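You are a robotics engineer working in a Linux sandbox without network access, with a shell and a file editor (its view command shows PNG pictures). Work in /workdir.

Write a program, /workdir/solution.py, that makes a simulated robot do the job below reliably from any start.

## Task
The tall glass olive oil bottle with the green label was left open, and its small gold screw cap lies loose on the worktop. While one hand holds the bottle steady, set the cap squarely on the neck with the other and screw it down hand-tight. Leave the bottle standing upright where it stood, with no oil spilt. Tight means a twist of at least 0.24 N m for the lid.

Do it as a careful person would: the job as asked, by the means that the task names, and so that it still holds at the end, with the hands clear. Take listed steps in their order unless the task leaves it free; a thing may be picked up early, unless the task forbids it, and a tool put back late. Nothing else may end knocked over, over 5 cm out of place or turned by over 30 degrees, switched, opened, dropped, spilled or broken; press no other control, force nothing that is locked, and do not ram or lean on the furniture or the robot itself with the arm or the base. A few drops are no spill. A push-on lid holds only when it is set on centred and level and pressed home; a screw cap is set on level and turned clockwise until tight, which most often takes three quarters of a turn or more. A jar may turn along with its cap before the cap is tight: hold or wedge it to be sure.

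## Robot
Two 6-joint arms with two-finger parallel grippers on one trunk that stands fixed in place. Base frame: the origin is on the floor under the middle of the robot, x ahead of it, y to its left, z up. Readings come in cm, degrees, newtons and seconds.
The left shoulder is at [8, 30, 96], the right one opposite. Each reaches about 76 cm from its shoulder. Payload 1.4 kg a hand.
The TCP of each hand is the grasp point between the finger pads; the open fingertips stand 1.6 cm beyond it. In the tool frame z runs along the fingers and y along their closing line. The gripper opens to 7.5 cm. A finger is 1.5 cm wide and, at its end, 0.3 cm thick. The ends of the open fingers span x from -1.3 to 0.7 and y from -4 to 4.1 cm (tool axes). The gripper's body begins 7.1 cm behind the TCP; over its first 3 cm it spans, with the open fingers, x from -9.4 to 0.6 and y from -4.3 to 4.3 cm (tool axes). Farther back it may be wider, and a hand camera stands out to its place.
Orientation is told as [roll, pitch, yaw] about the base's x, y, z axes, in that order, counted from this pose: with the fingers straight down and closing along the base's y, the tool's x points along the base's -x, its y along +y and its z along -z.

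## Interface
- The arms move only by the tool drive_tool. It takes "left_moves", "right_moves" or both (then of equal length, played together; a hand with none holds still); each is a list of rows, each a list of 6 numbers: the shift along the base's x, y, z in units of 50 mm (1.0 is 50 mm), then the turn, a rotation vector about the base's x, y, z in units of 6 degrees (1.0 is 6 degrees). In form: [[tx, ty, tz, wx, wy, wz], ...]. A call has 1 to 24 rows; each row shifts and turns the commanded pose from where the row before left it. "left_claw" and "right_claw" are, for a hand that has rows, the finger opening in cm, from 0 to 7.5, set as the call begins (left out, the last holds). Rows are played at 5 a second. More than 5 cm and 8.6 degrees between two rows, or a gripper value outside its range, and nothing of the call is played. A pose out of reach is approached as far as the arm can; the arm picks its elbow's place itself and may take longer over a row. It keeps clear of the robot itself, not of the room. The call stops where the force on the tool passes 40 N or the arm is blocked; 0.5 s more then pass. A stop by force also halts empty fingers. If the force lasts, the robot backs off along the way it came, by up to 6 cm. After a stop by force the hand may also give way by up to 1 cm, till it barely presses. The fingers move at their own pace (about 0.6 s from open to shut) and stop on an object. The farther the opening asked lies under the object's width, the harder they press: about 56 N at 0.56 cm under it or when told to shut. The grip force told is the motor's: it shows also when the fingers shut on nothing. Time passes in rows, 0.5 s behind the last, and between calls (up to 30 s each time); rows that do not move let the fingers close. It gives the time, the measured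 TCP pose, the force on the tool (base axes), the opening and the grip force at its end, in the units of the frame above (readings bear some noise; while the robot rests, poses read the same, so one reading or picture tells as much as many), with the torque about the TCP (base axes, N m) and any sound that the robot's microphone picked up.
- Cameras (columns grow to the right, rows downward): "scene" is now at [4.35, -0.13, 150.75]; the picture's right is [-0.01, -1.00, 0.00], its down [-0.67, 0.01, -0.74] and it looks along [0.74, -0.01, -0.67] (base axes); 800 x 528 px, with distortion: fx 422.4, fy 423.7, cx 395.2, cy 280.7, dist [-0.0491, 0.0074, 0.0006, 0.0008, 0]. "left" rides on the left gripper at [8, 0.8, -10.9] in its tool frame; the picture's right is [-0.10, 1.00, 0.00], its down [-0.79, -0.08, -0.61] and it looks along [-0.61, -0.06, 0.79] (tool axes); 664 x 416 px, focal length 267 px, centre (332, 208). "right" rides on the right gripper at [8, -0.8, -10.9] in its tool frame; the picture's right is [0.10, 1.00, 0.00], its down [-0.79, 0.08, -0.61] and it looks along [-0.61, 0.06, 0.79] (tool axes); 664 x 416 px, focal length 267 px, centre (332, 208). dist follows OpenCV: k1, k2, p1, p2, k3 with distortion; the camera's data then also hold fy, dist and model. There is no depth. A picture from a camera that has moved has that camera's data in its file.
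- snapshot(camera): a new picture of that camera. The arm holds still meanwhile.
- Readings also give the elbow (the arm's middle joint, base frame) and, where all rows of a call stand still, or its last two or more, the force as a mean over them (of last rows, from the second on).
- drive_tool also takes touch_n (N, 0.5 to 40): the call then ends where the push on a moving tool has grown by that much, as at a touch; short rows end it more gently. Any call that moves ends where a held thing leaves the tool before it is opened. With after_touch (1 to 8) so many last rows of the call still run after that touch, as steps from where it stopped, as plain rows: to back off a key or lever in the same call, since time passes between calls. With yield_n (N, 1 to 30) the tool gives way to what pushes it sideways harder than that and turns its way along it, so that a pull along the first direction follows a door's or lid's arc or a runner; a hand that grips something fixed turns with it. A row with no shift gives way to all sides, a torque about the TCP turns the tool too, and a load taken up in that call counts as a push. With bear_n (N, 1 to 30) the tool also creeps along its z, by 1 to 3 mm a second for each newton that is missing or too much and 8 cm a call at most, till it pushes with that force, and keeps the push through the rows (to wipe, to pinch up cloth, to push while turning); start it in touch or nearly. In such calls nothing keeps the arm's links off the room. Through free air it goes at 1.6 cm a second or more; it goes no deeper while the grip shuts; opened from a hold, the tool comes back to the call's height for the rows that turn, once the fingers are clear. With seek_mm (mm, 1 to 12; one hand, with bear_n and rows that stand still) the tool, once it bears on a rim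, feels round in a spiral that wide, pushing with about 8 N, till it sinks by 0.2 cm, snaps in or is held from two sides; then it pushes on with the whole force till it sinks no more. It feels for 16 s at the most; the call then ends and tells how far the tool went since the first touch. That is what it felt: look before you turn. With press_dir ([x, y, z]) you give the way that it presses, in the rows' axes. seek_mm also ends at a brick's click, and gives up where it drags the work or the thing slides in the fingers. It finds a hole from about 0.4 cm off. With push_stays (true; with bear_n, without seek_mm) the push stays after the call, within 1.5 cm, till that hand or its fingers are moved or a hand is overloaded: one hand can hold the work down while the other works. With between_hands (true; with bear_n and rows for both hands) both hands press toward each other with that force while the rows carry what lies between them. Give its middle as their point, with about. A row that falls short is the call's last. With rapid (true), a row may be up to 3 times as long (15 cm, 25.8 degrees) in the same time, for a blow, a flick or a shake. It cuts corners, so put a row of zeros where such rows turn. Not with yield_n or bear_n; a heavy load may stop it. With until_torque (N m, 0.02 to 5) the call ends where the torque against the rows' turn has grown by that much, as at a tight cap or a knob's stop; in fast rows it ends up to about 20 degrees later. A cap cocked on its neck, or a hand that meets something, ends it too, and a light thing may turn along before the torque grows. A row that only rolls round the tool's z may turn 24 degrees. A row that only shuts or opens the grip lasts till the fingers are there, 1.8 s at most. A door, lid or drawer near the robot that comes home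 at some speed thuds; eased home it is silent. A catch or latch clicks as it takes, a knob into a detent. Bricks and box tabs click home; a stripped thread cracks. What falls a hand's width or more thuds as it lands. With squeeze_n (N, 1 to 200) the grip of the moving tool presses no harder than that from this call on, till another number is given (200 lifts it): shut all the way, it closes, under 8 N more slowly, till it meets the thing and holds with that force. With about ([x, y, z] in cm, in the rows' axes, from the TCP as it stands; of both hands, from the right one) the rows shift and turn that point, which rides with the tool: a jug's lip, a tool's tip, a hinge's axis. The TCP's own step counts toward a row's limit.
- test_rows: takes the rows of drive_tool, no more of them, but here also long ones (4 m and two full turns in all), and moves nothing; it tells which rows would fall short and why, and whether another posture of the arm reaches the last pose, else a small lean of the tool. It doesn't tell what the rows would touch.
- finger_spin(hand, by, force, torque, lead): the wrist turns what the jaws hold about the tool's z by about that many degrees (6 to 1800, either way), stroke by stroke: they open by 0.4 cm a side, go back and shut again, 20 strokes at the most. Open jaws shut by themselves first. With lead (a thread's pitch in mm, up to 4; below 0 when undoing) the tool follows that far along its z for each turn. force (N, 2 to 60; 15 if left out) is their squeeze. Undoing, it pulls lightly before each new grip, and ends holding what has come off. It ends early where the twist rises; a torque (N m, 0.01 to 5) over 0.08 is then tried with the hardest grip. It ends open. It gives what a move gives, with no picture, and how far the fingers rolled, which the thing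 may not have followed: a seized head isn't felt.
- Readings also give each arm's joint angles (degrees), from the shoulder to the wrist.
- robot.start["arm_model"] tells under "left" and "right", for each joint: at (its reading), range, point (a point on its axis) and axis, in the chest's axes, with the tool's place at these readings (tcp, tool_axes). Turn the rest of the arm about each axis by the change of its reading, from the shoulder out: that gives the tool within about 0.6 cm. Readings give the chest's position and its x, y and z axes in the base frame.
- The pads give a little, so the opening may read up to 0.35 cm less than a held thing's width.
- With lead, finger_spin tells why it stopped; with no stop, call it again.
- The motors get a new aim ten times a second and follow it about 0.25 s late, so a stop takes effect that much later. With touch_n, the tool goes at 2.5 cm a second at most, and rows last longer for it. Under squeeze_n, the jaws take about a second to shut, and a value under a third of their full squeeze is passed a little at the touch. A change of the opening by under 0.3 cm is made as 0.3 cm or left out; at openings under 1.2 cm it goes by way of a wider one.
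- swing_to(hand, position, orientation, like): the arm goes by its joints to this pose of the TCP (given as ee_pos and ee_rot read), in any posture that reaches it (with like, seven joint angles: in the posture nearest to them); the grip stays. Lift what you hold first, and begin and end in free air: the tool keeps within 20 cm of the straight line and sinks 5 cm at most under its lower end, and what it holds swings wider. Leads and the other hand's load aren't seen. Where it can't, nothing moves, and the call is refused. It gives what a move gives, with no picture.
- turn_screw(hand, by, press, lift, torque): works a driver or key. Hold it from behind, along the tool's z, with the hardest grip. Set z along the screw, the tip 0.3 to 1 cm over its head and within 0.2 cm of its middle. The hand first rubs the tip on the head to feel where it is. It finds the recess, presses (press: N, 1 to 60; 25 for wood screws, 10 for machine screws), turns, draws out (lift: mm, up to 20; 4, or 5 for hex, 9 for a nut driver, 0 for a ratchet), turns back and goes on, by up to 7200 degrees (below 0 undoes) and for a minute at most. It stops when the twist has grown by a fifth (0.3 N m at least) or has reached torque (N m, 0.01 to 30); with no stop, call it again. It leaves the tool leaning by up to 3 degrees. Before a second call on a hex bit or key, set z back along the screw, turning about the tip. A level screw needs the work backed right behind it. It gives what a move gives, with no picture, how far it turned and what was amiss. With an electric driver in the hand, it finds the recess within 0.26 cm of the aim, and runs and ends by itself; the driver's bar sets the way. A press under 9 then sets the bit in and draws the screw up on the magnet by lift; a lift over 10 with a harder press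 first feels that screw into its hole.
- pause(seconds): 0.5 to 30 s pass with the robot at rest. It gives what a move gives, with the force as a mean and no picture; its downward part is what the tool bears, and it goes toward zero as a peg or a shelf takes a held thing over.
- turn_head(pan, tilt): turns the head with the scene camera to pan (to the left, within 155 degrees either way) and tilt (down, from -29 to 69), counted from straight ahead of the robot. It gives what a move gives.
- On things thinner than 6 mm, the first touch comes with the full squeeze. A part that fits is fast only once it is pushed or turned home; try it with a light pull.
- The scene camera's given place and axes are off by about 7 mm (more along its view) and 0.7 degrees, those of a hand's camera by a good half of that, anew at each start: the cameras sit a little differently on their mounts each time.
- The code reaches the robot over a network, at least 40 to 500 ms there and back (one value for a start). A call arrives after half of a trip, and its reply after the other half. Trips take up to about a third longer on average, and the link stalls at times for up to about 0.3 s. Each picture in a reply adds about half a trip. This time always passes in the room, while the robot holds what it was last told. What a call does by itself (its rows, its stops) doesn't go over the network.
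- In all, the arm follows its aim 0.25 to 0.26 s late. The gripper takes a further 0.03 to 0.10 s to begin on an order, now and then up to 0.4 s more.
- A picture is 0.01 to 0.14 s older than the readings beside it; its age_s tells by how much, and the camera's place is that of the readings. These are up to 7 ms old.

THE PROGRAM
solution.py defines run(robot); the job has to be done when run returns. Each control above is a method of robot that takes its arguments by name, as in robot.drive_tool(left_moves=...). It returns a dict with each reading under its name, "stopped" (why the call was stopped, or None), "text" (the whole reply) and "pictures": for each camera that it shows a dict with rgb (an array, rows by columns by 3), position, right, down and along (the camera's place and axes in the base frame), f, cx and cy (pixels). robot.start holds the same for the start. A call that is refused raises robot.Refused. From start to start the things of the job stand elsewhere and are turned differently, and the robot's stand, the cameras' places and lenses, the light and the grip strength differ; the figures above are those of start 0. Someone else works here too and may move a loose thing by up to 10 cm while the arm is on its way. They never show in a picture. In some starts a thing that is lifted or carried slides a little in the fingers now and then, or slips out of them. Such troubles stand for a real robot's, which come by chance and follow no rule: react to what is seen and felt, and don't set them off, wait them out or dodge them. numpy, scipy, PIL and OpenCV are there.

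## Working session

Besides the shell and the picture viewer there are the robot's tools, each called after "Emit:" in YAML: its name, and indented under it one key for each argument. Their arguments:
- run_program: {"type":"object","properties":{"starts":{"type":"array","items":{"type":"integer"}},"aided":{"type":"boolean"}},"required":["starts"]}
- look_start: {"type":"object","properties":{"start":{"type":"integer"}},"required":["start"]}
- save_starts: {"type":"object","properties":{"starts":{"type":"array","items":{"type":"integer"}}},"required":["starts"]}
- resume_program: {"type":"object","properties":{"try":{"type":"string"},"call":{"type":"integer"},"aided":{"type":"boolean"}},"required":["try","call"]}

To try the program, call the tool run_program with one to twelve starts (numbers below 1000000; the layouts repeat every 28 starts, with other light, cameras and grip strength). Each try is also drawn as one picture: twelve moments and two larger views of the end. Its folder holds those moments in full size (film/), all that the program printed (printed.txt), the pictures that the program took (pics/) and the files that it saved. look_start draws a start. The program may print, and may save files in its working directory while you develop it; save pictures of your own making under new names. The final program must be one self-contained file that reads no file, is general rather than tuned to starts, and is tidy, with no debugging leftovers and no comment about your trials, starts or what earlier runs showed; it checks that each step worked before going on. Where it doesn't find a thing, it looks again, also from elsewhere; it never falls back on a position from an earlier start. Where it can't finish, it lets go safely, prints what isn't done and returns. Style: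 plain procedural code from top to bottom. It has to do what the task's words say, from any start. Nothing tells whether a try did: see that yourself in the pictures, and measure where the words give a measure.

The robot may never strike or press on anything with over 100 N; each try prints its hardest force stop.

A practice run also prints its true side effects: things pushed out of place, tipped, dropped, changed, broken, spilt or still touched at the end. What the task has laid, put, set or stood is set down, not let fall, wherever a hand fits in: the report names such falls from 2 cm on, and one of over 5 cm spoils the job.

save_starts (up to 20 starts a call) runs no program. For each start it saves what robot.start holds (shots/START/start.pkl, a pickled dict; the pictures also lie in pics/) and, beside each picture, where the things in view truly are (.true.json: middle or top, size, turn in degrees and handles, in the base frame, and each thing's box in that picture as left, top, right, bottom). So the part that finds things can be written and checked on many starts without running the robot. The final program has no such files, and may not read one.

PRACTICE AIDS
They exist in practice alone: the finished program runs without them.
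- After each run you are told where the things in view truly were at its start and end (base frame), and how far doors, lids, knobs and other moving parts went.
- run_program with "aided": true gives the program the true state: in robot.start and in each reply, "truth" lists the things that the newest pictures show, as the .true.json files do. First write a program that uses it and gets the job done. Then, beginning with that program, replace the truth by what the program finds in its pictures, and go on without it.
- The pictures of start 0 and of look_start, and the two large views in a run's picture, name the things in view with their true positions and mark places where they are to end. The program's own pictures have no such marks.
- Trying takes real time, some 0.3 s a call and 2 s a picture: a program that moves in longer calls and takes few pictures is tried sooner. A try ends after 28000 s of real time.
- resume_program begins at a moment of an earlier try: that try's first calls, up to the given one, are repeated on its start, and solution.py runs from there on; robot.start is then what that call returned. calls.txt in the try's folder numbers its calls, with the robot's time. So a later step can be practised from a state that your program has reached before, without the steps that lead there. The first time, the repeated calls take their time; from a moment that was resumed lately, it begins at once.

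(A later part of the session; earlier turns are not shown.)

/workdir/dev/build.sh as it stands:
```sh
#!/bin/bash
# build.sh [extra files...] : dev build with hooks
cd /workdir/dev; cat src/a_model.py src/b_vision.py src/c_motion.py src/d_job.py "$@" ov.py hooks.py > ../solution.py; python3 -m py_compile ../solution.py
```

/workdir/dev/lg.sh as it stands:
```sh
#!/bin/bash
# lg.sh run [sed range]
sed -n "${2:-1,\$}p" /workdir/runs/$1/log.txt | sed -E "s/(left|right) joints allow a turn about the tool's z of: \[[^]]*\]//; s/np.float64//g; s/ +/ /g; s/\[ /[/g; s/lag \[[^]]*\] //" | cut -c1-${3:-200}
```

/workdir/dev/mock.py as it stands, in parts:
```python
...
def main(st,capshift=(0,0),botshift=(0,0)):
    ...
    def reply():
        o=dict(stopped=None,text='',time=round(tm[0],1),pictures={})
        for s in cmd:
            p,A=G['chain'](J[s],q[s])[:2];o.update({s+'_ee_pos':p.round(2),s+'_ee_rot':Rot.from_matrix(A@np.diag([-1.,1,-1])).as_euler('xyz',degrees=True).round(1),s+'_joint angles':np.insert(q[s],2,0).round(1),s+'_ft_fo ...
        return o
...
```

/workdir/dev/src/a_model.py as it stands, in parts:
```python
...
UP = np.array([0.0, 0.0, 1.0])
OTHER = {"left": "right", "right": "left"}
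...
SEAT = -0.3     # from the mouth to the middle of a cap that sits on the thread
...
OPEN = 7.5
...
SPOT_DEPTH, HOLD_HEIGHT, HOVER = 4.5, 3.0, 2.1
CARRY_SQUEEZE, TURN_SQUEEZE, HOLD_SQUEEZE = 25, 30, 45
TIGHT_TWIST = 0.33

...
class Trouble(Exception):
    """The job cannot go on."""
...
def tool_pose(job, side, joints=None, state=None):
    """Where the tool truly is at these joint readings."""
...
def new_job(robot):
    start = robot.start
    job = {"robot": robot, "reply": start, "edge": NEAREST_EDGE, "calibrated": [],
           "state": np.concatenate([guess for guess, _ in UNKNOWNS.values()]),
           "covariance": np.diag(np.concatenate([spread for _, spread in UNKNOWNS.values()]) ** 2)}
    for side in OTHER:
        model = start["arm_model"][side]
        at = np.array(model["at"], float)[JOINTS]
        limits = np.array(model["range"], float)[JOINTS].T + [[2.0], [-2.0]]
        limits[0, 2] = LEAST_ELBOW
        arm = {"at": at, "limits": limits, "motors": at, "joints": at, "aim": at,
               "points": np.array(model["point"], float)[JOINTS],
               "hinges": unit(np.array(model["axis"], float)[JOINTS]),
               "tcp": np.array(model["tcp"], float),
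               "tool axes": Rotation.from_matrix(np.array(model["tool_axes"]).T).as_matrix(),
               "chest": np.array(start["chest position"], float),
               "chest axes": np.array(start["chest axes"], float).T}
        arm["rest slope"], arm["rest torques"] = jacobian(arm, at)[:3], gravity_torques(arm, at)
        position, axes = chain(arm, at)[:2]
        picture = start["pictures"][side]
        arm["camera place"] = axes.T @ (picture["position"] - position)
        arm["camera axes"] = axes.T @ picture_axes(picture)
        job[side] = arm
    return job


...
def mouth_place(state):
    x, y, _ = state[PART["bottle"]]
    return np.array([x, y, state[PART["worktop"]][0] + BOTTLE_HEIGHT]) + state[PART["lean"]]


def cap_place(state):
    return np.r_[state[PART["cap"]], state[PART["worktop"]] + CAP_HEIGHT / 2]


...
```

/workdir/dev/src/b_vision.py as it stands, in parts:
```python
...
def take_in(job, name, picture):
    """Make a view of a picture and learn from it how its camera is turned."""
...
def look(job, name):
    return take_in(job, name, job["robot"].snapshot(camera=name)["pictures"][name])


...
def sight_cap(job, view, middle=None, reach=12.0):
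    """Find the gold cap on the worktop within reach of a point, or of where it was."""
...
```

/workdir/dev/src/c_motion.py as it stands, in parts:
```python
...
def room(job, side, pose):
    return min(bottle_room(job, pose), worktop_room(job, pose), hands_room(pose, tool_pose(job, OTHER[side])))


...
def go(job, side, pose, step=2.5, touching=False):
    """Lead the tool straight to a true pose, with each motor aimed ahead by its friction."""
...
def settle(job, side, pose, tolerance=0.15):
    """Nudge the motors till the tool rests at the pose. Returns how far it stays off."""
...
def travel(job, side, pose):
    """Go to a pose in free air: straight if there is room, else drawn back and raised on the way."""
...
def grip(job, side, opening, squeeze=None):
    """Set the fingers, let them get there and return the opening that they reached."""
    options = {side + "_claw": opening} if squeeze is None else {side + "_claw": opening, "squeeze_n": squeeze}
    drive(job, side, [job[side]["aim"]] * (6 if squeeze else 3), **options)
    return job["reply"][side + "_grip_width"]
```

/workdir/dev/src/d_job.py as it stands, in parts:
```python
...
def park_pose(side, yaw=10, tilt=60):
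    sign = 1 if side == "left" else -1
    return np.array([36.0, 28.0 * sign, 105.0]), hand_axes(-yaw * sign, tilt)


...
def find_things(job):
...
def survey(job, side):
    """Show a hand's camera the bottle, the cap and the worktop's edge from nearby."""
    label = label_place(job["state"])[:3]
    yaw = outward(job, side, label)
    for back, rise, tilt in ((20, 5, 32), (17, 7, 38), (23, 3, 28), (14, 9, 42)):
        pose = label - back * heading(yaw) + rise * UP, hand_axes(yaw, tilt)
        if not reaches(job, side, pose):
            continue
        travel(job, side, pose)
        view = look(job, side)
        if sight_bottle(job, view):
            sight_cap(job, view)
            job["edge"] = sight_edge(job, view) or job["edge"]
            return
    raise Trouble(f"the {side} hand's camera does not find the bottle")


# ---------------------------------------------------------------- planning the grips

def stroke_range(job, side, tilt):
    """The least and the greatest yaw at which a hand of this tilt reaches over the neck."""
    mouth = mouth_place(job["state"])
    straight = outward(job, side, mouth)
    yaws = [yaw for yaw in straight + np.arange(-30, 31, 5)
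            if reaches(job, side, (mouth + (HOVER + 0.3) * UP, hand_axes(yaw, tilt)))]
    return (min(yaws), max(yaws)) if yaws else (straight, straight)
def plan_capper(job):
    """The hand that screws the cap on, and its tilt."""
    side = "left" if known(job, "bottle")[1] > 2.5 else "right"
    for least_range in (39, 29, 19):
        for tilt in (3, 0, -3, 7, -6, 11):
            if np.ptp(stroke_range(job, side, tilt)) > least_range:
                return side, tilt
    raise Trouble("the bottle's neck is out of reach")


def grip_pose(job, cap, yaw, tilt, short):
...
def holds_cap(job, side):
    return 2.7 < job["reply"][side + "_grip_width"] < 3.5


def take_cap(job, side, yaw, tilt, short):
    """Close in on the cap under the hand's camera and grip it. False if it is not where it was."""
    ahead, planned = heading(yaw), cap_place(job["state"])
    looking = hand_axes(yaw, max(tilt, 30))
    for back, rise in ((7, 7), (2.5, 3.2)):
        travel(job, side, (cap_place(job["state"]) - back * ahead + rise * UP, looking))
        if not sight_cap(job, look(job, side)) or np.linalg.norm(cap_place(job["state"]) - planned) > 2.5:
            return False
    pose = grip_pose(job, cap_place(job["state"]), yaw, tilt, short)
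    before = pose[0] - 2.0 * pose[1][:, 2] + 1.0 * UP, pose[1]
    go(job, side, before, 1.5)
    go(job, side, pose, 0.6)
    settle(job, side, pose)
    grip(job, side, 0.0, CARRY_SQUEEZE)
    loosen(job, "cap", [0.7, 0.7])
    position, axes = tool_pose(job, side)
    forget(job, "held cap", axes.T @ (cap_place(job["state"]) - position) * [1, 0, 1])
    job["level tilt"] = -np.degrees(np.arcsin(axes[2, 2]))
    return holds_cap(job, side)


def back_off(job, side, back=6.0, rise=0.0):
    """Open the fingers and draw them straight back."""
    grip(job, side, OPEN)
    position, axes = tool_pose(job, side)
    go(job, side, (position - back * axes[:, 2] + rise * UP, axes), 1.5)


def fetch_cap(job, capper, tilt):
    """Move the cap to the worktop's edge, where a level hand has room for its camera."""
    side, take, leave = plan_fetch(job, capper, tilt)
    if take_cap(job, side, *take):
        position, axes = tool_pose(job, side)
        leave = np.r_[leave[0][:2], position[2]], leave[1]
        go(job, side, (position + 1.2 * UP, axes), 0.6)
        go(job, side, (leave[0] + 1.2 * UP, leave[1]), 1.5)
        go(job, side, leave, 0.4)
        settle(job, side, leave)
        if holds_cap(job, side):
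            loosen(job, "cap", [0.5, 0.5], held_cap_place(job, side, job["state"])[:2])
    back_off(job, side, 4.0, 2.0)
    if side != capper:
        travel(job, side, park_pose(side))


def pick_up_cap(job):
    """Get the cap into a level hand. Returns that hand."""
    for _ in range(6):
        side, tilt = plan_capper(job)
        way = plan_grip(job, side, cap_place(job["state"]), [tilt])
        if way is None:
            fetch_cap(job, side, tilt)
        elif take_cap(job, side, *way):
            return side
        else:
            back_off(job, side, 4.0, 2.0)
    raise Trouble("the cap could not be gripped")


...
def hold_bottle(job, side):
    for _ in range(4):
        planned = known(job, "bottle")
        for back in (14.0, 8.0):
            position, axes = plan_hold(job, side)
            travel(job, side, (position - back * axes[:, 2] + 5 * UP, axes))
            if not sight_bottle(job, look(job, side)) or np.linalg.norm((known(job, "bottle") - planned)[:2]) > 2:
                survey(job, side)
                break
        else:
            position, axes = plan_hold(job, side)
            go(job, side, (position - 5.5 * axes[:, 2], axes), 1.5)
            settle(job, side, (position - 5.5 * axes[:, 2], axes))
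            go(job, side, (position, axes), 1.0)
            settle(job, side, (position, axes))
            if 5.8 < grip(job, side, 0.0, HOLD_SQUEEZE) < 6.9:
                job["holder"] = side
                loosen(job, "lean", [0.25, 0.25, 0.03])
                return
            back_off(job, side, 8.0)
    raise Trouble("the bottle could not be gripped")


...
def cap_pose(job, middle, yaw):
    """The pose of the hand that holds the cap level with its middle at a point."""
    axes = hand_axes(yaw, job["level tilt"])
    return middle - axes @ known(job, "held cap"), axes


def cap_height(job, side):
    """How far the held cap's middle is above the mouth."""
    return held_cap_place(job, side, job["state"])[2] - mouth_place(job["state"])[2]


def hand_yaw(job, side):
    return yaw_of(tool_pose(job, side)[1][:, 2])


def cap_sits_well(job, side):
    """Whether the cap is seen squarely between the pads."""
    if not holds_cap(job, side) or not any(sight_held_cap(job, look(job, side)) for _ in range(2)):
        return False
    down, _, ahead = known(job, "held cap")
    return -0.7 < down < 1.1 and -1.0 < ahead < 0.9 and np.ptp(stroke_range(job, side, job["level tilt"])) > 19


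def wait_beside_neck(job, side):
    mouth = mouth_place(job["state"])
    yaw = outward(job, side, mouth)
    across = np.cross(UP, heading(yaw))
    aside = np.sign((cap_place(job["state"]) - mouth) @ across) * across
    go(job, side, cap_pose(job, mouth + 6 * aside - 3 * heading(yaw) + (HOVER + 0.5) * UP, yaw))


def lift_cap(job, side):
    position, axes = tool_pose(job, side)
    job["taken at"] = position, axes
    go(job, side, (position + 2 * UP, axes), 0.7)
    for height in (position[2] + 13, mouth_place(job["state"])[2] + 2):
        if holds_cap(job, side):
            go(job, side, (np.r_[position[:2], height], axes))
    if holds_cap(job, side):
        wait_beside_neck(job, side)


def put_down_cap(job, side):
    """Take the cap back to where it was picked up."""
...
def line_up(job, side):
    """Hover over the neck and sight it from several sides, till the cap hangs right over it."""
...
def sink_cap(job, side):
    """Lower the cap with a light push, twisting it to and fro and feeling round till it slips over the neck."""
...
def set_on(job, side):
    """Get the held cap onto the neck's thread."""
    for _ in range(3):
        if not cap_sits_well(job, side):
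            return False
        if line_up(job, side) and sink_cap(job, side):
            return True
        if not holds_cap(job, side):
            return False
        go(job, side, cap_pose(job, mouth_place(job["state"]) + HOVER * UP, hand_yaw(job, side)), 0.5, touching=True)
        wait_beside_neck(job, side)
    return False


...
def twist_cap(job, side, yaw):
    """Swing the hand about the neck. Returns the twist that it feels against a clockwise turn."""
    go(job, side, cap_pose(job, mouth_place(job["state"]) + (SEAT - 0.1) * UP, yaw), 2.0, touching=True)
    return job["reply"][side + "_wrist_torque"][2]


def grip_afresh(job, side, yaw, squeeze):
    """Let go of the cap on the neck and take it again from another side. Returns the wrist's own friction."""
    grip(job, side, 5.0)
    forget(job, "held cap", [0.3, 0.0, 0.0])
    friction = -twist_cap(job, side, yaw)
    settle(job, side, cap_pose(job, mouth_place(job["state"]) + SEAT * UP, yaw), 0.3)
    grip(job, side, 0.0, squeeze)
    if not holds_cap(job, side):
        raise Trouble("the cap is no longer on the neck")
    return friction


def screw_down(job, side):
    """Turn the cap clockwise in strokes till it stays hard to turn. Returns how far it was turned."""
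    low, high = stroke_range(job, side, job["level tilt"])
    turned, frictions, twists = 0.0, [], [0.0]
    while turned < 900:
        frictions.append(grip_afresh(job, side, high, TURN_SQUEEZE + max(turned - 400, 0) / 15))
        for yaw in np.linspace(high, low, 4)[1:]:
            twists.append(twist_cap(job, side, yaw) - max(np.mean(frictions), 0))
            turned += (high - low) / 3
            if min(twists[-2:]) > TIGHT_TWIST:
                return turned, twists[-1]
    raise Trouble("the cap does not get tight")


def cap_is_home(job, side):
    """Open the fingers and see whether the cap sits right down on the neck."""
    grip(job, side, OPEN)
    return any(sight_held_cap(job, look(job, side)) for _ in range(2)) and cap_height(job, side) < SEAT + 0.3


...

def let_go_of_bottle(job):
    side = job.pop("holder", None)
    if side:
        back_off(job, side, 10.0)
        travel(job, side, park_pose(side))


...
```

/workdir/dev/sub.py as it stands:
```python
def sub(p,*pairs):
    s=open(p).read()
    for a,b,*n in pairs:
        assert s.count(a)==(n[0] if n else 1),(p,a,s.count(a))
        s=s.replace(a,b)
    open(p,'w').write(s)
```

Emit:
run_program:
  starts: [2]
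  aided: true

```text
start 2: the program ran to its end; ended at 272 s after 107 calls; force stops 0; side effects: none; picture: runs/015_start2/film.png
truly, at the start (base frame, cm): olive oil bottle middle [57.0, 10.0, 105.4], turned -90.0 degrees; lid middle [60.0, -4.0, 92.0], turned -90.0 degrees; top tool unit drawer middle [74.2, 24.9, 78.6], slid to 0.0 (shut 0.0, open 47.5); crockery cupboard door middle [54.4, -27.2, 51.4], turned to 0.0 degrees (shut 0.0, open 108.0); second tool unit drawer middle [74.2, 24.9, 64.1], slid to 0.0 (shut 0.0, open 47.5)
truly, at the end (base frame, cm): olive oil bottle middle [56.9, 10.0, 105.4], turned -91.0 degrees; lid middle [56.9, 10.0, 119.1], turned 13.0 degrees; spray button middle [86.5, 32.5, 110.3], slid to -0.0 (shut 0.0, open 0.3)
truly, parts that move: top tool unit drawer slides from 0 (shut) to 475 (open) mm: 0 at the start, 0 to 0 on the way, 0 at the end; crockery cupboard door turns from 0 (shut) to 108 (open) degrees: 0 at the start, 0 to 0 on the way, 0 at the end; second tool unit drawer slides from 0 (shut) to 475 (open) mm: 0 at the start, 0 to 0 on the way, 0 at the end; oven temperature dial turns from 0 (shut) to 260 (open) degrees: 0 at the start, 0 to 0 on the way, 0 at the end; kitchen scale tare button slides from 0 (shut) to 2 (open) mm: -0 at the start, -0 to -0 on the way, -0 at the end; spray button slides from 0 (shut) to 3 (open) mm: -0 at the start, -0 to -0 on the way, -0 at the end
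Done: the cap was turned by 320 degrees, up to a twist of 0.43 N m.
```

```bash
cd /workdir/dev; ./lg.sh 015_start2 '' 200 | sed -n '/^#3[4-9] look/,$p' | sed -E 's/ F \[[^]]*\]//' | head -130
```

```text
#34 look left True oli[57.0, 10.0, 105.4] y-90 t0 lid[51.9, 5.6, 122.3] y-84 t0
 trace warm 0.86 [0. 0.01 -0.04 4.42]
 trace warm 0.89 [0.03 0.01 -0.07 4.96]
 learn True -> [-0. 0.01 -0.02 4.96]
 cap_sits_well True
 plan_hold ('right',) (array([57.03, 10.06, 94.09]), array([-0.53, 0. , 0. ]))
#35 t84.9 r n21 p [43. 10.22 99.15] a [-0.5 -0.1 0.1] T [-0.01 0.06 0.03] w 7.49 oli[57.0, 10.0, 105.4] y-90 t0 lid[51.9, 5.6, 122.2] y-84 t1
#36 look right True oli[57.0, 10.0, 105.4] y-90 t0 lid[51.9, 5.6, 122.2] y-84 t1
 trace green 0.88 [57.29 10.08 101.44 -2.3 ]
 learn True -> [57.46 10.07 101.14 -0.37]
 plan_hold ('right',) (array([56.96, 10.08, 94.14]), array([-0.37, 0. , 0. ]))
#37 t87.6 r n8 p [48.96 10.08 99.17] a [-0.7 -0.1 -0.1] T [0. -0.02 -0.06] w 7.49 
#38 look right True oli[57.0, 10.0, 105.4] y-90 t0 lid[51.9, 5.6, 122.2] y-84 t1
 trace green 0.85 [57.54 10.05 101.24 -1.33]
 learn True -> [57.46 10.08 101.15 -0.39]
 plan_hold ('right',) (array([56.96, 10.09, 94.15]), array([-0.39, 0. , 0. ]))
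#39 t90.4 r n9 p [51.46 10.11 94.32] a [-0.6 -0.3 0.2] T [-0.05 0.02 -0.08] w 7.49 
#40 t92.8 r n9 p [51.56 10.21 94.21] a [-0.4 -0.1 0.4] T [-0.01 -0.02 -0.06] w 7.49 
 settled 0.15 [0.1 0.09 0.05] [0.43 -0.08 -0.03]
#41 t95.6 r n11 p [57.01 10. 94.3 ] a [-0.4 -0.2 0. ] T [0.05 -0.03 -0.06] w 7.49 oli[57.0, 10.0, 105.4] y-90 t0 lid[51.9, 5.7, 122.2] y-84 t1
#42 t98.0 r n9 p [56.99 10.14 93.99] a [-0.2 0.3 -0.2] T [0. -0.05 -0.01] w 7.49 
#43 t100.4 r n9 p [57.03 10.11 94.3 ] a [-0.5 -0.3 0.4] T [0.01 0.02 0. ] w 7.49 
#44 t102.8 r n9 p [56.96 10.06 94.21] a [-0.9 0. -0.3] T [0.08 -0.03 0.04] w 7.49 
 settled 0.06 [-0. -0.03 0.05] [-0.25 0.04 -0.47]
#45 t105.0 r n6 p [56.95 10.05 94.21] a [-0.8 0. -0.4] T [0.04 0.17 0.06] w 6.16 {'right_claw': 0.0, 'squeeze_n': 45} 
#46 look left True oli[57.0, 10.0, 105.4] y-90 t0 lid[51.9, 5.7, 122.2] y-84 t1
 trace warm 0.86 [0.01 0. -0.03 4.43]
 trace warm 0.86 [0.02 0. -0.05 4.78]
 learn True -> [-0. 0. -0.02 4.43]
 cap_sits_well True
#47 t109.0 l n15 p [57.53 10.05 121.77] a [5.7 3.4 0.2] T [-0.04 -0.05 -0.04] w 3.2 oli[57.0, 10.0, 105.4] y-90 t0 lid[57.3, 9.9, 121.7] y-56 t0
#48 look left True oli[57.0, 10.0, 105.4] y-90 t0 lid[57.3, 9.9, 121.7] y-56 t0
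 trace glass 0.86 [56.96 10.06 119.95]
 trace glass 0.86 [56.96 10.06 119.95]
 learn True -> [57.38 10.08 119.95]
#49 t114.7 l n23 p [57.5 10.12 121.8 ] a [-48. 3.3 -0.4] T [-0.02 -0.03 0.05] w 3.2 oli[57.0, 10.0, 105.4] y-90 t0 lid[57.1, 10.1, 121.7] y-110 t1
#50 look left True oli[57.0, 10.0, 105.4] y-90 t0 lid[57.1, 10.1, 121.7] y-110 t1
 trace glass 0.96 [57.27 10.09 119.94]
 trace glass 0.96 [57.27 10.09 119.94]
 learn True -> [57.33 10.06 119.94]
#51 t118.5 l n14 p [57.36 10.06 121.88] a [-21.1 2.9 -0.1] T [0.05 -0.02 -0.03] w 3.2 oli[57.0, 10.0, 105.4] y-90 t0 lid[57.0, 10.0, 121.7] y-83 t0
#52 look left True oli[57.0, 10.0, 105.4] y-90 t0 lid[57.0, 10.0, 121.7] y-83 t0
 trace glass 0.96 [57.11 10.06 119.94]
 trace glass 0.96 [57.11 10.06 119.94]
 learn True -> [57.32 10.04 119.94]
 trace warm 0.88 [0.13 0.01 -0.13 3.66]
 trace warm 0.88 [0.11 0.01 -0.12 3.67]
 learn True -> [0.04 0.01 -0.04 3.66]
#53 t121.3 l n9 p [57.22 10.1 121.37] a [-21.1 4.1 -0. ] T [0.01 -0.01 -0.03] w 3.2 oli[57.0, 10.0, 105.4] y-90 t0 lid[56.9, 10.0, 121.2] y-83 t1
#54 t123.7 l n9 p [57.29 10.03 121.53] a [-21.2 3.3 0.2] T [0.01 0.05 -0.05] w 3.2 oli[57.0, 10.0, 105.4] y-90 t0 lid[56.9, 10.0, 121.4] y-83 t0
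 settled 0.09 [-0.07 0.01 -0.05] [0.29 0.18 -0.06]
 REL True est [-0.07 -0.01 1.55] true [-0.09 -0.04 1.6 ] held [0.04 0.01 -0.04] 3.1
#55 t126.1 l n9 p [57.3 10. 120.37] a [-21.2 3.3 -0. ] T [0.03 0.07 -0.01] w 3.2 oli[57.0, 10.0, 105.4] y-90 t0 lid[57.0, 9.9, 120.2] y-83 t0
#56 t129.3 l n13 p [57.34 10.07 119.5 ] a [-13.6 3. 0. ] T [0.07 0.11 -0.08] w 3.2 oli[57.0, 10.0, 105.4] y-90 t0 lid[57.0, 10.0, 119.5] y-75 t0
#57 look left True oli[57.0, 10.0, 105.4] y-90 t0 lid[57.0, 10.0, 119.5] y-75 t0
 trace warm 0.96 [0.12 0.01 -0.12 3.78]
 trace warm 0.96 [0.18 0.01 -0.18 3.87]
 learn True -> [0.08 0.01 -0.07 3.78]
 REL True est [-0.01 0.01 -0.49] true [0. 0. -0.3] held [0.08 0.01 -0.07] 3.1
 set_on True
#58 t131.2 l n3 p [57.33 10.06 119.49] a [-13.4 2.9 -0. ] T [0.04 0.02 -0.05] w 4.99 {'left_claw': 5.0} 
#59 t134.4 l n13 p [57.34 10.07 119.7 ] a [8.7 3.5 0.3] T [0.02 -0.07 -0.04] w 4.99 
 twist_cap -0.04
 settled 0.25 [0.03 0.02 -0.25] [0.24 0.44 -0.05]
#60 t137.0 l n6 p [57.33 10.08 119.76] a [8.7 3.3 0.3] T [0.07 0.11 -0.02] w 3.16 {'left_claw': 0.0, 'squeeze_n': 30.0} 
#61 t140.0 l n12 p [57.36 10.12 119.82] a [-11.1 2.7 0.2] T [0.13 0.14 0.04] w 3.16 oli[57.0, 10.0, 105.4] y-90 t0 lid[57.0, 10.0, 119.4] y-95 t0
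 twist_cap 0.04
#62 t143.2 l n13 p [57.4 10.08 119.72] a [-31.1 2.9 0.5] T [0.01 -0.17 0.12] w 3.16 oli[57.0, 10.0, 105.4] y-90 t0 lid[57.0, 10.1, 119.4] y-115 t0
 twist_cap 0.12
#63 t146.4 l n13 p [57.41 9.98 119.66] a [-51.2 3.2 0.6] T [0.1 -0.21 0.1 ] w 3.16 oli[57.0, 10.0, 105.4] y-90 t0 lid[57.0, 10.1, 119.4] y-136 t0
 twist_cap 0.1
#64 t148.2 l n3 p [57.42 9.98 119.71] a [-51.2 3.2 0.8] T [0.01 0. 0.03] w 5.03 {'left_claw': 5.0} oli[57.0, 10.0, 105.4] y-90 t0 lid[57.0, 10.0, 119.4] y-136 t0
#65 t153.5 l n23 p [57.33 10.12 119.58] a [8.5 3.4 0.3] T [0. 0. -0.06] w 5.03 
 twist_cap -0.06
#66 t155.9 l n9 p [57.38 10. 120.3 ] a [9. 2.2 -0.1] T [0. 0.05 -0.04] w 5.03 
#67 t158.3 l n9 p [57.33 10.01 120.03] a [9. 2.7 0.3] T [0.03 0.01 0. ] w 5.03 
 settled 0.1 [0.02 -0.04 0.09] [0.39 -0.34 0.22]
#68 t160.9 l n6 p [57.3 10.02 120. ] a [9.2 2.7 0. ] T [-0.04 0.06 -0.08] w 3.16 {'left_claw': 0.0, 'squeeze_n': 30.0} oli[57.0, 9.9, 105.4] y-90 t0 lid[57.0, 9.9, 119.4] y-136 t0
#69 t164.1 l n13 p [57.43 10.04 120.03] a [-11.1 2.3 -0.3] T [-0.12 0.07 0.06] w 3.16 oli[57.0, 10.0, 105.4] y-90 t0 lid[57.0, 9.9, 119.4] y-156 t0
 twist_cap 0.06
#70 t167.3 l n13 p [57.37 10.02 119.95] a [-31.4 2.5 -0.4] T [-0.11 -0.06 0.1 ] w 3.16 oli[57.0, 10.0, 105.4] y-90 t0 lid[56.9, 10.0, 119.3] y-176 t0
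 twist_cap 0.1
#71 t170.3 l n12 p [57.35 9.94 119.9 ] a [-51. 2.7 -0.3] T [-0.16 0.03 0.08] w 3.16 oli[56.9, 10.0, 105.4] y-90 t0 lid[56.9, 10.0, 119.3] y164 t0
 twist_cap 0.08
#72 t172.1 l n3 p [57.35 9.95 119.94] a [-50.8 2.6 -0.5] T [-0.01 -0.03 -0.03] w 5.03 {'left_claw': 5.0} 
#73 t177.2 l n22 p [57.32 10.04 119.54] a [8.8 3.3 0.1] T [-0.01 -0.02 -0.04] w 5.03 
 twist_cap -0.04
#74 t179.6 l n9 p [57.43 10.04 120.41] a [9. 1.9 -0.3] T [0. 0.01 -0.03] w 5.03 
#75 t181.9 l n9 p [57.25 10.1 119.83] a [9.4 3.1 0.6] T [0.02 -0.04 -0.03] w 5.03 
 settled 0.14 [-0.06 0.05 -0.12] [0.53 0.16 0.57]
#76 t184.5 l n6 p [57.24 10.07 119.81] a [9.4 3.2 0.1] T [0.01 0.11 -0.05] w 3.16 {'left_claw': 0.0, 'squeeze_n': 30.0} oli[57.0, 10.0, 105.4] y-90 t0 lid[56.9, 10.0, 119.3] y164 t0
#77 t187.7 l n13 p [57.34 10.05 119.83] a [-11.2 2.6 0.2] T [0.1 0.07 0.11] w 3.16 oli[57.0, 10.0, 105.4] y-90 t0 lid[57.0, 10.0, 119.3] y144 t0
 twist_cap 0.11
#78 t190.9 l n13 p [57.35 10.06 119.78] a [-31. 2.8 0.5] T [-0.04 -0.09 0.05] w 3.16 oli[57.0, 10.0, 105.4] y-90 t0 lid[57.0, 10.0, 119.3] y124 t0
 twist_cap 0.05
#79 t194.2 l n13 p [57.39 10. 119.74] a [-51.2 2.9 0.7] T [-0.05 -0.12 0.09] w 3.16 oli[57.0, 10.0, 105.4] y-90 t0 lid[57.0, 10.0, 119.3] y104 t0
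 twist_cap 0.09
#80 t196.0 l n3 p [57.38 10. 119.76] a [-51.1 2.9 0.7] T [-0.03 0.01 0. ] w 5.03 {'left_claw': 5.0} 
#81 t201.0 l n22 p [57.33 10. 119.58] a [8.7 3.4 0.2] T [0. -0.04 -0.03] w 5.03 oli[57.0, 10.0, 105.4] y-90 t0 lid[57.0, 10.0, 119.2] y104 t0
 twist_cap -0.03
#82 t203.4 l n9 p [57.39 10.03 120.46] a [9.3 1.8 -0.6] T [-0.04 0.03 -0.06] w 5.03 
#83 t205.8 l n9 p [57.29 9.97 119.84] a [8.8 3.1 0.4] T [-0.02 -0.05 0.03] w 5.03 
 settled 0.13 [-0.02 -0.08 -0.1 ] [0.39 0.11 0.05]
#84 t208.4 l n6 p [57.33 10.08 119.74] a [9. 3.3 0.4] T [0.05 0.07 -0.05] w 3.16 {'left_claw': 0.0, 'squeeze_n': 30.0} oli[57.0, 10.0, 105.4] y-90 t0 lid[57.0, 10.0, 119.3] y104 t0
#85 t211.6 l n13 p [57.38 10.07 119.79] a [-11.2 2.7 0.4] T [0.05 0.02 0.05] w 3.16 oli[57.0, 10.0, 105.4] y-90 t0 lid[57.0, 10.0, 119.2] y84 t0
 twist_cap 0.05
#86 t214.6 l n12 p [57.35 10.08 119.72] a [-31. 2.9 0.6] T [-0.04 -0.05 0.05] w 3.16 oli[56.9, 10.0, 105.4] y-90 t0 lid[56.9, 10.1, 119.2] y64 t0
 twist_cap 0.05
#87 t217.8 l n13 p [57.37 10. 119.68] a [-51.4 3.1 0.6] T [0.04 -0.14 0.1 ] w 3.16 oli[57.0, 10.0, 105.4] y-90 t0 lid[56.9, 10.1, 119.2] y44 t0
 twist_cap 0.1
#88 t219.7 l n3 p [57.38 10.02 119.7 ] a [-51.3 3.1 0.7] T [-0.01 -0.02 0.02] w 5.03 {'left_claw': 5.0} oli[57.0, 10.0, 105.4] y-90 t0 lid[56.9, 10.0, 119.2] y44 t0
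#89 t224.9 l n23 p [57.31 10.09 119.4 ] a [8.4 3.4 0.4] T [-0.02 -0.01 0.02] w 5.03 
 twist_cap 0.02
#90 t227.3 l n9 p [57.44 10. 120.45] a [9.1 1.6 -0.5] T [0.02 0.03 0. ] w 5.03 
#91 t229.7 l n9 p [57.31 10.04 120.05] a [9.4 2.5 0.2] T [0.04 -0.02 0.02] w 5.03 oli[57.0, 10.0, 105.4] y-90 t0 lid[57.0, 10.0, 119.2] y44 t0
 settled 0.11 [0. -0.02 0.11] [0.28 -0.57 0.68]
#92 t232.3 l n6 p [57.3 10.03 120.01] a [9.6 2.6 -0.1] T [-0.1 0.17 -0.06] w 3.16 {'left_claw': 0.0, 'squeeze_n': 30.0} oli[57.0, 10.0, 105.4] y-90 t0 lid[57.0, 9.9, 119.2] y44 t0
#93 t235.5 l n13 p [57.41 10.09 120.05] a [-10.7 2.3 -0.4] T [0.05 -0.09 0.37] w 3.16 oli[57.0, 10.0, 105.4] y-90 t0 lid[57.0, 10.0, 119.2] y24 t0
 twist_cap 0.37
#94 t238.7 l n13 p [57.45 10.21 120.03] a [-30.3 2.5 -0.4] T [-0.14 0.02 0.29] w 3.08 oli[56.9, 10.1, 105.4] y-90 t1 lid[56.8, 10.3, 119.2] y14 t1
 twist_cap 0.29
#95 t241.9 l n13 p [57.59 10. 120.04] a [-49.6 2.8 -0. ] T [-0.08 0.07 0.54] w 3.04 oli[56.8, 10.3, 105.5] y-90 t1 lid[56.7, 10.6, 119.2] y13 t1
 twist_cap 0.54
#96 t243.3 l n3 p [57.4 10.15 119.98] a [-51.2 2.7 0. ] T [-0.04 0.03 0.06] w 5.03 {'left_claw': 5.0} oli[56.8, 10.1, 105.4] y-91 t1 lid[56.7, 10.2, 119.2] y13 t1
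#97 t248.4 l n22 p [57.36 10.1 119.6 ] a [8.4 3.3 0.2] T [-0.03 -0.05 -0.04] w 5.03 oli[56.8, 10.0, 105.4] y-91 t0 lid[56.7, 10.0, 119.2] y13 t0
 twist_cap -0.04
#98 t250.8 l n9 p [57.3 10.02 120.22] a [9.4 2. -0.1] T [0.01 0.07 -0.02] w 5.03 
 settled 0.28 [-0.01 -0.04 0.28] [0.06 -1.05 0.63]
#99 t253.3 l n6 p [57.29 10.06 120.22] a [9.6 2. -0.2] T [-0.11 0.05 -0.07] w 3.08 {'left_claw': 0.0, 'squeeze_n': 30.0} oli[56.8, 9.9, 105.4] y-91 t0 lid[56.7, 9.9, 119.2] y13 t0
#100 t256.6 l n13 p [57.51 10.23 120.34] a [-10. 1.5 -0.7] T [-0.03 -0.05 0.46] w 3.04 oli[56.7, 10.1, 105.4] y-91 t1 lid[56.5, 10.3, 119.2] y13 t1
```

```bash
cd /workdir/runs; ls -l --time-style=full-iso 015_start2 015_start2/pics | awk '{print $7,$9}' | grep -v json | cut -c1-8,19- | tr '\n' ';'; nproc; uptime; cd ../dev;  ./lg.sh 015_start2 '' 200 | sed -n '/^#100 /,$p' | sed -E 's/ F \[[^]]*\]//'; ls -l --time-style=full-iso ../runs/01[34]*/log.txt | awk '{print $7,$9}'
```

```text
 ; ;00:00:00 calls.txt;12:50:18 film;00:00:00 film.png;12:49:37 log.pkl;12:49:37 log.txt;12:48:46 pics;12:49:37 printed.txt;12:27:11 solution.py;12:49:37 traces0.png; ; ; ;00:00:00 000_left.png;00:00:00 000_right.png;00:00:00 000_scene.png;00:00:00 001_scene.png;00:00:00 006_left.png;00:00:00 010_right.png;00:00:00 014_right.png;00:00:00 017_right.png;00:00:00 031_left.png;00:00:00 034_left.png;00:00:00 045_left.png;00:00:00 048_right.png;00:00:00 050_right.png;00:00:00 061_left.png;00:00:00 064_left.png;00:00:00 066_left.png;00:00:00 069_left.png;00:00:00 075_left.png;00:00:00 131_left.png;2
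 12:51:07 up  3:34,  0 users,  load average: 0.23, 0.09, 0.02
#100 t256.6 l n13 p [57.51 10.23 120.34] a [-10. 1.5 -0.7] T [-0.03 -0.05 0.46] w 3.04 oli[56.7, 10.1, 105.4] y-91 t1 lid[56.5, 10.3, 119.2] y13 t1
 twist_cap 0.46
 screw_down ((320.0), (0.42833333333333334))
#101 t258.2 l n3 p [57.35 10.06 119.92] a [-11.2 2.5 -0.1] T [-0.04 -0.02 0.09] w 7.49 {'left_claw': 7.5} oli[56.7, 10.1, 105.4] y-91 t1 lid[56.5, 10.2, 119.2] y13 t1
#102 look left True oli[56.7, 10.1, 105.4] y-91 t1 lid[56.5, 10.2, 119.2] y13 t1
 trace warm 0.96 [0.61 0.13 -0.6 3.38]
 trace warm 0.96 [0.63 0.13 -0.62 3.48]
 learn True -> [0.56 0.11 -0.52 3.38]
 REL True est [-0.48 0.15 -0.54] true [-0.22 0.06 -0.6 ] held [0.56 0.11 -0.52] 3.1
#103 t259.7 l n3 p [57.36 10.08 119.93] a [-11.2 2.4 0. ] T [-0.04 -0.03 0.09] w 7.49 {'left_claw': 7.5} 
#104 t262.7 l n12 p [48.41 11.91 120.2 ] a [-11.2 2.5 -0. ] T [-0.05 -0.06 -0.03] w 7.49 oli[56.7, 10.0, 105.4] y-91 t1 lid[56.5, 10.1, 119.2] y13 t1
#105 t264.1 r n3 p [56.86 10. 94.21] a [-1.4 -0.3 -0.5] T [-0.03 -0.01 -0.05] w 7.45 {'right_claw': 7.5} oli[56.9, 10.0, 105.4] y-91 t0 lid[56.9, 10.0, 119.1] y13 t0
#106 t267.1 r n12 p [46.87 10.22 93.78] a [-1.4 -0.1 -0.6] T [-0.02 0.02 0.05] w 7.45 
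#107 t272.2 r n22 p [36.1 -28. 104.79] a [9.5 60.2 -0.2] T [-0.08 -0.05 -0.07] w 7.45 
12:13:01.947199380 ../runs/013_start0/log.txt
12:13:43.367197520 ../runs/013_start16/log.txt
12:13:23.031198433 ../runs/013_start17/log.txt
12:12:31.319200755 ../runs/013_start2/log.txt
12:24:22.779168804 ../runs/014_start0/log.txt
12:24:21.927168843 ../runs/014_start16/log.txt
12:24:40.827167994 ../runs/014_start17/log.txt
12:23:48.423170347 ../runs/014_start2/log.txt
```

View /workdir/runs/015_start2/film.png

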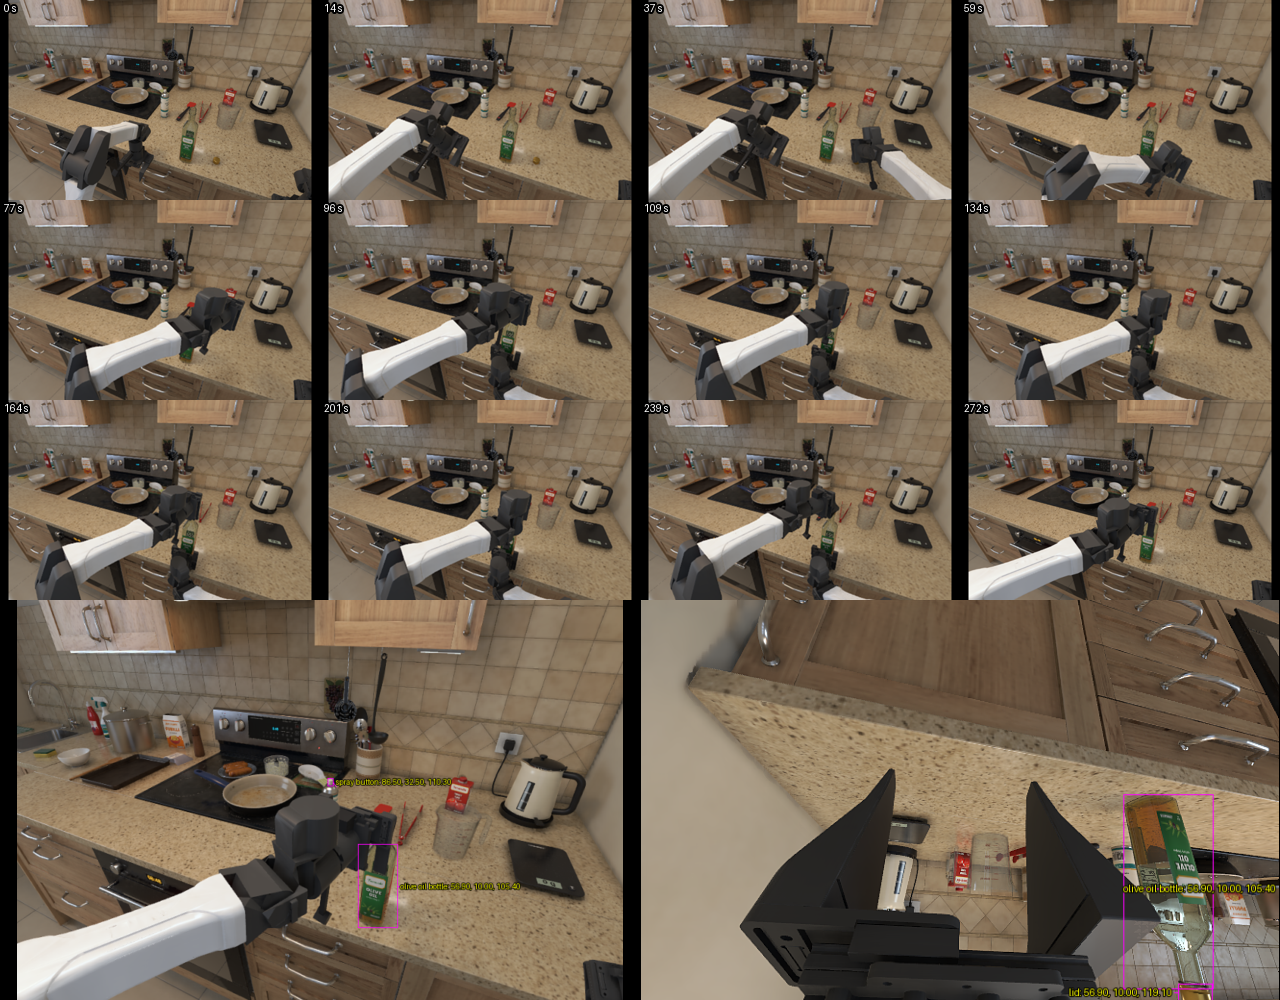

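```bash
cd /workdir/dev; python3 - <<'EOF'
from sub import sub
sub('src/a_model.py',("TIGHT_TWIST = 0.33","SNUG_TWIST, TIGHT_TWIST = 0.22, 0.36"))
sub('src/d_job.py',
('''    raise Trouble(f"the {side} hand's camera does not find the bottle")
''','''    raise Trouble(f"the {side} hand's camera does not find the bottle")


def look_round(job):
    find_things(job)
    for side in OTHER:
        go(job, side, park_pose(side))
    for side in OTHER:
        survey(job, side)
        travel(job, side, park_pose(side))
'''),
('''    """Close in on the cap under the hand's camera and grip it. False if it is not where it was."""''',
 '''    """Close in on the cap under the hand's camera and grip it. False, with the hand clear, if that fails."""'''),
('''        if not sight_cap(job, look(job, side)) or np.linalg.norm(cap_place(job["state"]) - planned) > 2.5:
            return False
''','''        if not sight_cap(job, look(job, side)) or np.linalg.norm(cap_place(job["state"]) - planned) > 2.5:
            travel(job, side, park_pose(side))
            look_round(job)
            return False
'''),
('''    return holds_cap(job, side)


def back_off(job, side, back=6.0, rise=0.0):
    """Open the fingers and draw them straight back."""
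    grip(job, side, OPEN)
    position, axes = tool_pose(job, side)
    go(job, side, (position - back * axes[:, 2] + rise * UP, axes), 1.5)
''','''    if holds_cap(job, side):
        job["carrier"], job["taken at"] = side, (position, axes)
        return True
    back_off(job, side, 4.0, 2.0)
    return False
'''),
('''def take_cap(''','''def back_off(job, side, back, rise=0.0):
    """Open the fingers and draw them straight back."""
    if job["reply"][side + "_grip_width"] < OPEN - 0.2:
        grip(job, side, OPEN)
    position, axes = tool_pose(job, side)
    go(job, side, (position - back * axes[:, 2] + rise * UP, axes), 1.5)


def take_cap('''),
('''job["state"])[:2])
    back_off(job, side, 4.0, 2.0)
    if side != capper:''','''job["state"])[:2])
        back_off(job, side, 4.0, 2.0)
    if side != capper:'''),
('''            return side
        else:
            back_off(job, side, 4.0, 2.0)
''','''            return side
'''),
("for _ in range(6):\n        side, tilt","for _ in range(8):\n        side, tilt"),
('''    job["taken at"] = position, axes
''',''),
('''            if 5.8 < grip(job, side, 0.0, HOLD_SQUEEZE) < 6.9:
                job["holder"] = side
''','''            if 5.8 < grip(job, side, 0.0, HOLD_SQUEEZE) < 6.9:
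'''),
('''        if line_up(job, side) and sink_cap(job, side):
            return True''','''        if line_up(job, side) and sink_cap(job, side):
            job["carrier"] = None
            return True'''),
('''    friction = -twist_cap(job, side, yaw)
    settle(job, side, cap_pose(job, mouth_place(job["state"]) + SEAT * UP, yaw), 0.3)
''','''    friction = -twist_cap(job, side, yaw)
    settle(job, side, cap_pose(job, mouth_place(job["state"]) + SEAT * UP, yaw), 0.6)
'''),
("+ (SEAT - 0.1) * UP, yaw), 2.0, touching=True)","+ SEAT * UP, yaw), 2.5, touching=True)"),
('''        for yaw in np.linspace(high, low, 4)[1:]:
            twists.append(twist_cap(job, side, yaw) - max(np.mean(frictions), 0))
            turned += (high - low) / 3
            if min(twists[-2:]) > TIGHT_TWIST:
                return turned, twists[-1]
''','''        yaw = high
        while yaw > low + 4:
            step = min(9 if max(twists[-2:]) > SNUG_TWIST else 20, yaw - low)
            yaw, turned = yaw - step, turned + step
            twists.append(twist_cap(job, side, yaw) - max(np.mean(frictions), 0))
            if min(twists[-2:]) > SNUG_TWIST and max(twists[-2:]) > TIGHT_TWIST:
                return turned, max(twists[-2:])
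'''))
s=open('src/d_job.py').read()
s=s[:s.index('def let_go_of_bottle')]+'''def withdraw(job, side):
    """Put down or let go of what a hand holds, and park it."""
    if side == job["carrier"] and holds_cap(job, side):
        put_down_cap(job, side)
    elif room(job, side, tool_pose(job, side)) < 1.0:
        back_off(job, side, 10.0)
    elif job["reply"][side + "_grip_width"] < OPEN - 0.2:
        grip(job, side, OPEN)
    travel(job, side, park_pose(side))


def close_bottle(job):
    for side in OTHER:
        take_in(job, side, job["robot"].start["pictures"][side])
    for _ in range(5):
        look_round(job)
        side = pick_up_cap(job)
        lift_cap(job, side)
        if cap_sits_well(job, side):
            hold_bottle(job, OTHER[side])
            if set_on(job, side):
                break
        withdraw(job, OTHER[side])
        withdraw(job, side)
    else:
        raise Trouble("the cap could not be set on the neck")
    turned, twist = screw_down(job, side)
    if not cap_is_home(job, side):
        raise Trouble("the cap is not seen to sit right down on the neck")
    withdraw(job, side)
    withdraw(job, OTHER[side])
    print(f"Done: the cap was turned by {turned:.0f} degrees, up to a twist of {twist:.2f} N m.")


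def run(robot):
    job = new_job(robot)
    try:
        close_bottle(job)
    except (Trouble, robot.Refused) as trouble:
        print("Not done:", trouble)
        # A hand that carries the cap waits till the other is out of its way; else the upper hand leaves first.
        for side in sorted(OTHER, key=lambda side: (side == job["carrier"], -tool_pose(job, side)[0][2])):
            try:
                withdraw(job, side)
            except (Trouble, robot.Refused) as trouble:
                print(f"The {side} hand stays where it is:", trouble)
'''
open('src/d_job.py','w').write(s)
sub('src/a_model.py',('"calibrated": [],','"calibrated": [], "carrier": None,'))
sub('mock.py',("s+'_wrist_torque':np.zeros(3)","s+'_wrist_torque':np.array([0,0,0.5*(tm[0]>190)])"))
EOF
./build.sh; python3 mock.py 2 16 14 5| cut -c1-100; tail -12 /tmp/mock/log.txt | cut -c1-120
```

```text
Done: the cap was turned by 269 degrees, up to a twist of 0.50 N m.
2 214 plan_fetch ('left',) ('right', ((25.70166178476921), 45, 0.3)) ["plan_hold ('right',) (array([
Done: the cap was turned by 269 degrees, up to a twist of 0.50 N m.
16 217 plan_fetch ('right',) ('right', ((14.038350240227084), 40, 0.3)) ["plan_hold ('left',) (array
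Done: the cap was turned by 269 degrees, up to a twist of 0.50 N m.
14 212 plan_fetch ('left',) ('right', ((27.93700457486459), 45, 0.3)) ["plan_hold ('right',) (array(
Done: the cap was turned by 249 degrees, up to a twist of 0.50 N m.
5 221 plan_fetch ('left',) ('right', ((8.171385793109724), 35, 0.3)) ["plan_hold ('right',) (array([
   settled 0.01 [ 0.01  0.   -0.  ] [-0.01 -0.01  0.03]
#85 t199.6 l n6 p [ 67.     5.01 119.8 ] a [-2.2 -0.  -0. ] lag [ 0.2   0.69 -0.61  0.53  0.27  0.22] F [0. 0. 0.] T [0.
#86 t202.2 l n9 p [ 67.     5.01 119.8 ] a [-11.3  -0.   -0. ] lag [-0.19 -0.69  0.58 -0.48 -0.27  0.18] F [0. 0. 0.] T 
   twist_cap 0.5
   screw_down (np.float64(249.0), np.float64(0.5))
#87 t203.6 l n3 p [ 67.     5.01 119.8 ] a [-11.3  -0.   -0. ] lag [-0.19 -0.69  0.58 -0.48 -0.27  0.18] F [0. 0. 0.] T 
#88 look left None 
#89 t206.2 l n9 p [ 61.45   7.29 124.8 ] a [-11.3  -0.    0. ] lag [ 0.21 -0.7   0.6   0.49  0.32  0.19] F [0. 0. 0.] T 
#90 t211.2 l n21 p [ 36.    28.   105.01] a [-10.  60.   0.] lag [-0.21 -0.69  0.6   0.5  -0.32 -0.27] F [0. 0. 0.] T [0
#91 t212.6 r n3 p [66.49  5.   94.  ] a [-0.  0. -0.] lag [-0.21  0.7  -0.61  0.5  -0.31 -0.15] F [0. 0. 0.] T [0.  0.  
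#92 t215.8 r n12 p [56.49  5.   94.  ] a [ 0. -0.  0.] lag [ 0.2  -0.69  0.59 -0.48  0.32 -0.15] F [0. 0. 0.] T [0.  0. 
#93 t221.0 r n22 p [ 36.   -28.01 105.  ] a [10. 60. -0.] lag [-0.19  0.72 -0.63  0.53 -0.3  -0.25] F [0. 0. 0.] T [0.  
```

```bash
cd /workdir/dev; python3 - <<'EOF'
from sub import sub
sub('src/d_job.py',
("tool_pose(job, side)) < 1.0:","tool_pose(job, side)) < 2.5:"),
('''        if line_up(job, side) and sink_cap(job, side):
            job["carrier"] = None
            return True
        if not holds_cap(job, side):
            return False
        go(job, side, cap_pose(job, mouth_place(job["state"]) + HOVER * UP, hand_yaw(job, side)), 0.5, touching=True)
        wait_beside_neck(job, side)
''','''        if line_up(job, side) and sink_cap(job, side):
            return True
        if not holds_cap(job, side):
            return False
        go(job, side, cap_pose(job, mouth_place(job["state"]) + HOVER * UP, hand_yaw(job, side)), 0.5, touching=True)
        if cap_height(job, side) < SEAT + 0.8:
            return True     # it does not lift off, so the thread has taken it
        wait_beside_neck(job, side)
'''),
('''    turned, twist = screw_down(job, side)''','''    job["carrier"] = None
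    turned, twist = screw_down(job, side)'''))
EOF
./build.sh; python3 mock.py 2 | cut -c1-100
```

```text
Done: the cap was turned by 269 degrees, up to a twist of 0.50 N m.
2 215 plan_fetch ('left',) ('right', ((25.70166178476921), 45, 0.3)) ["plan_hold ('right',) (array([
```

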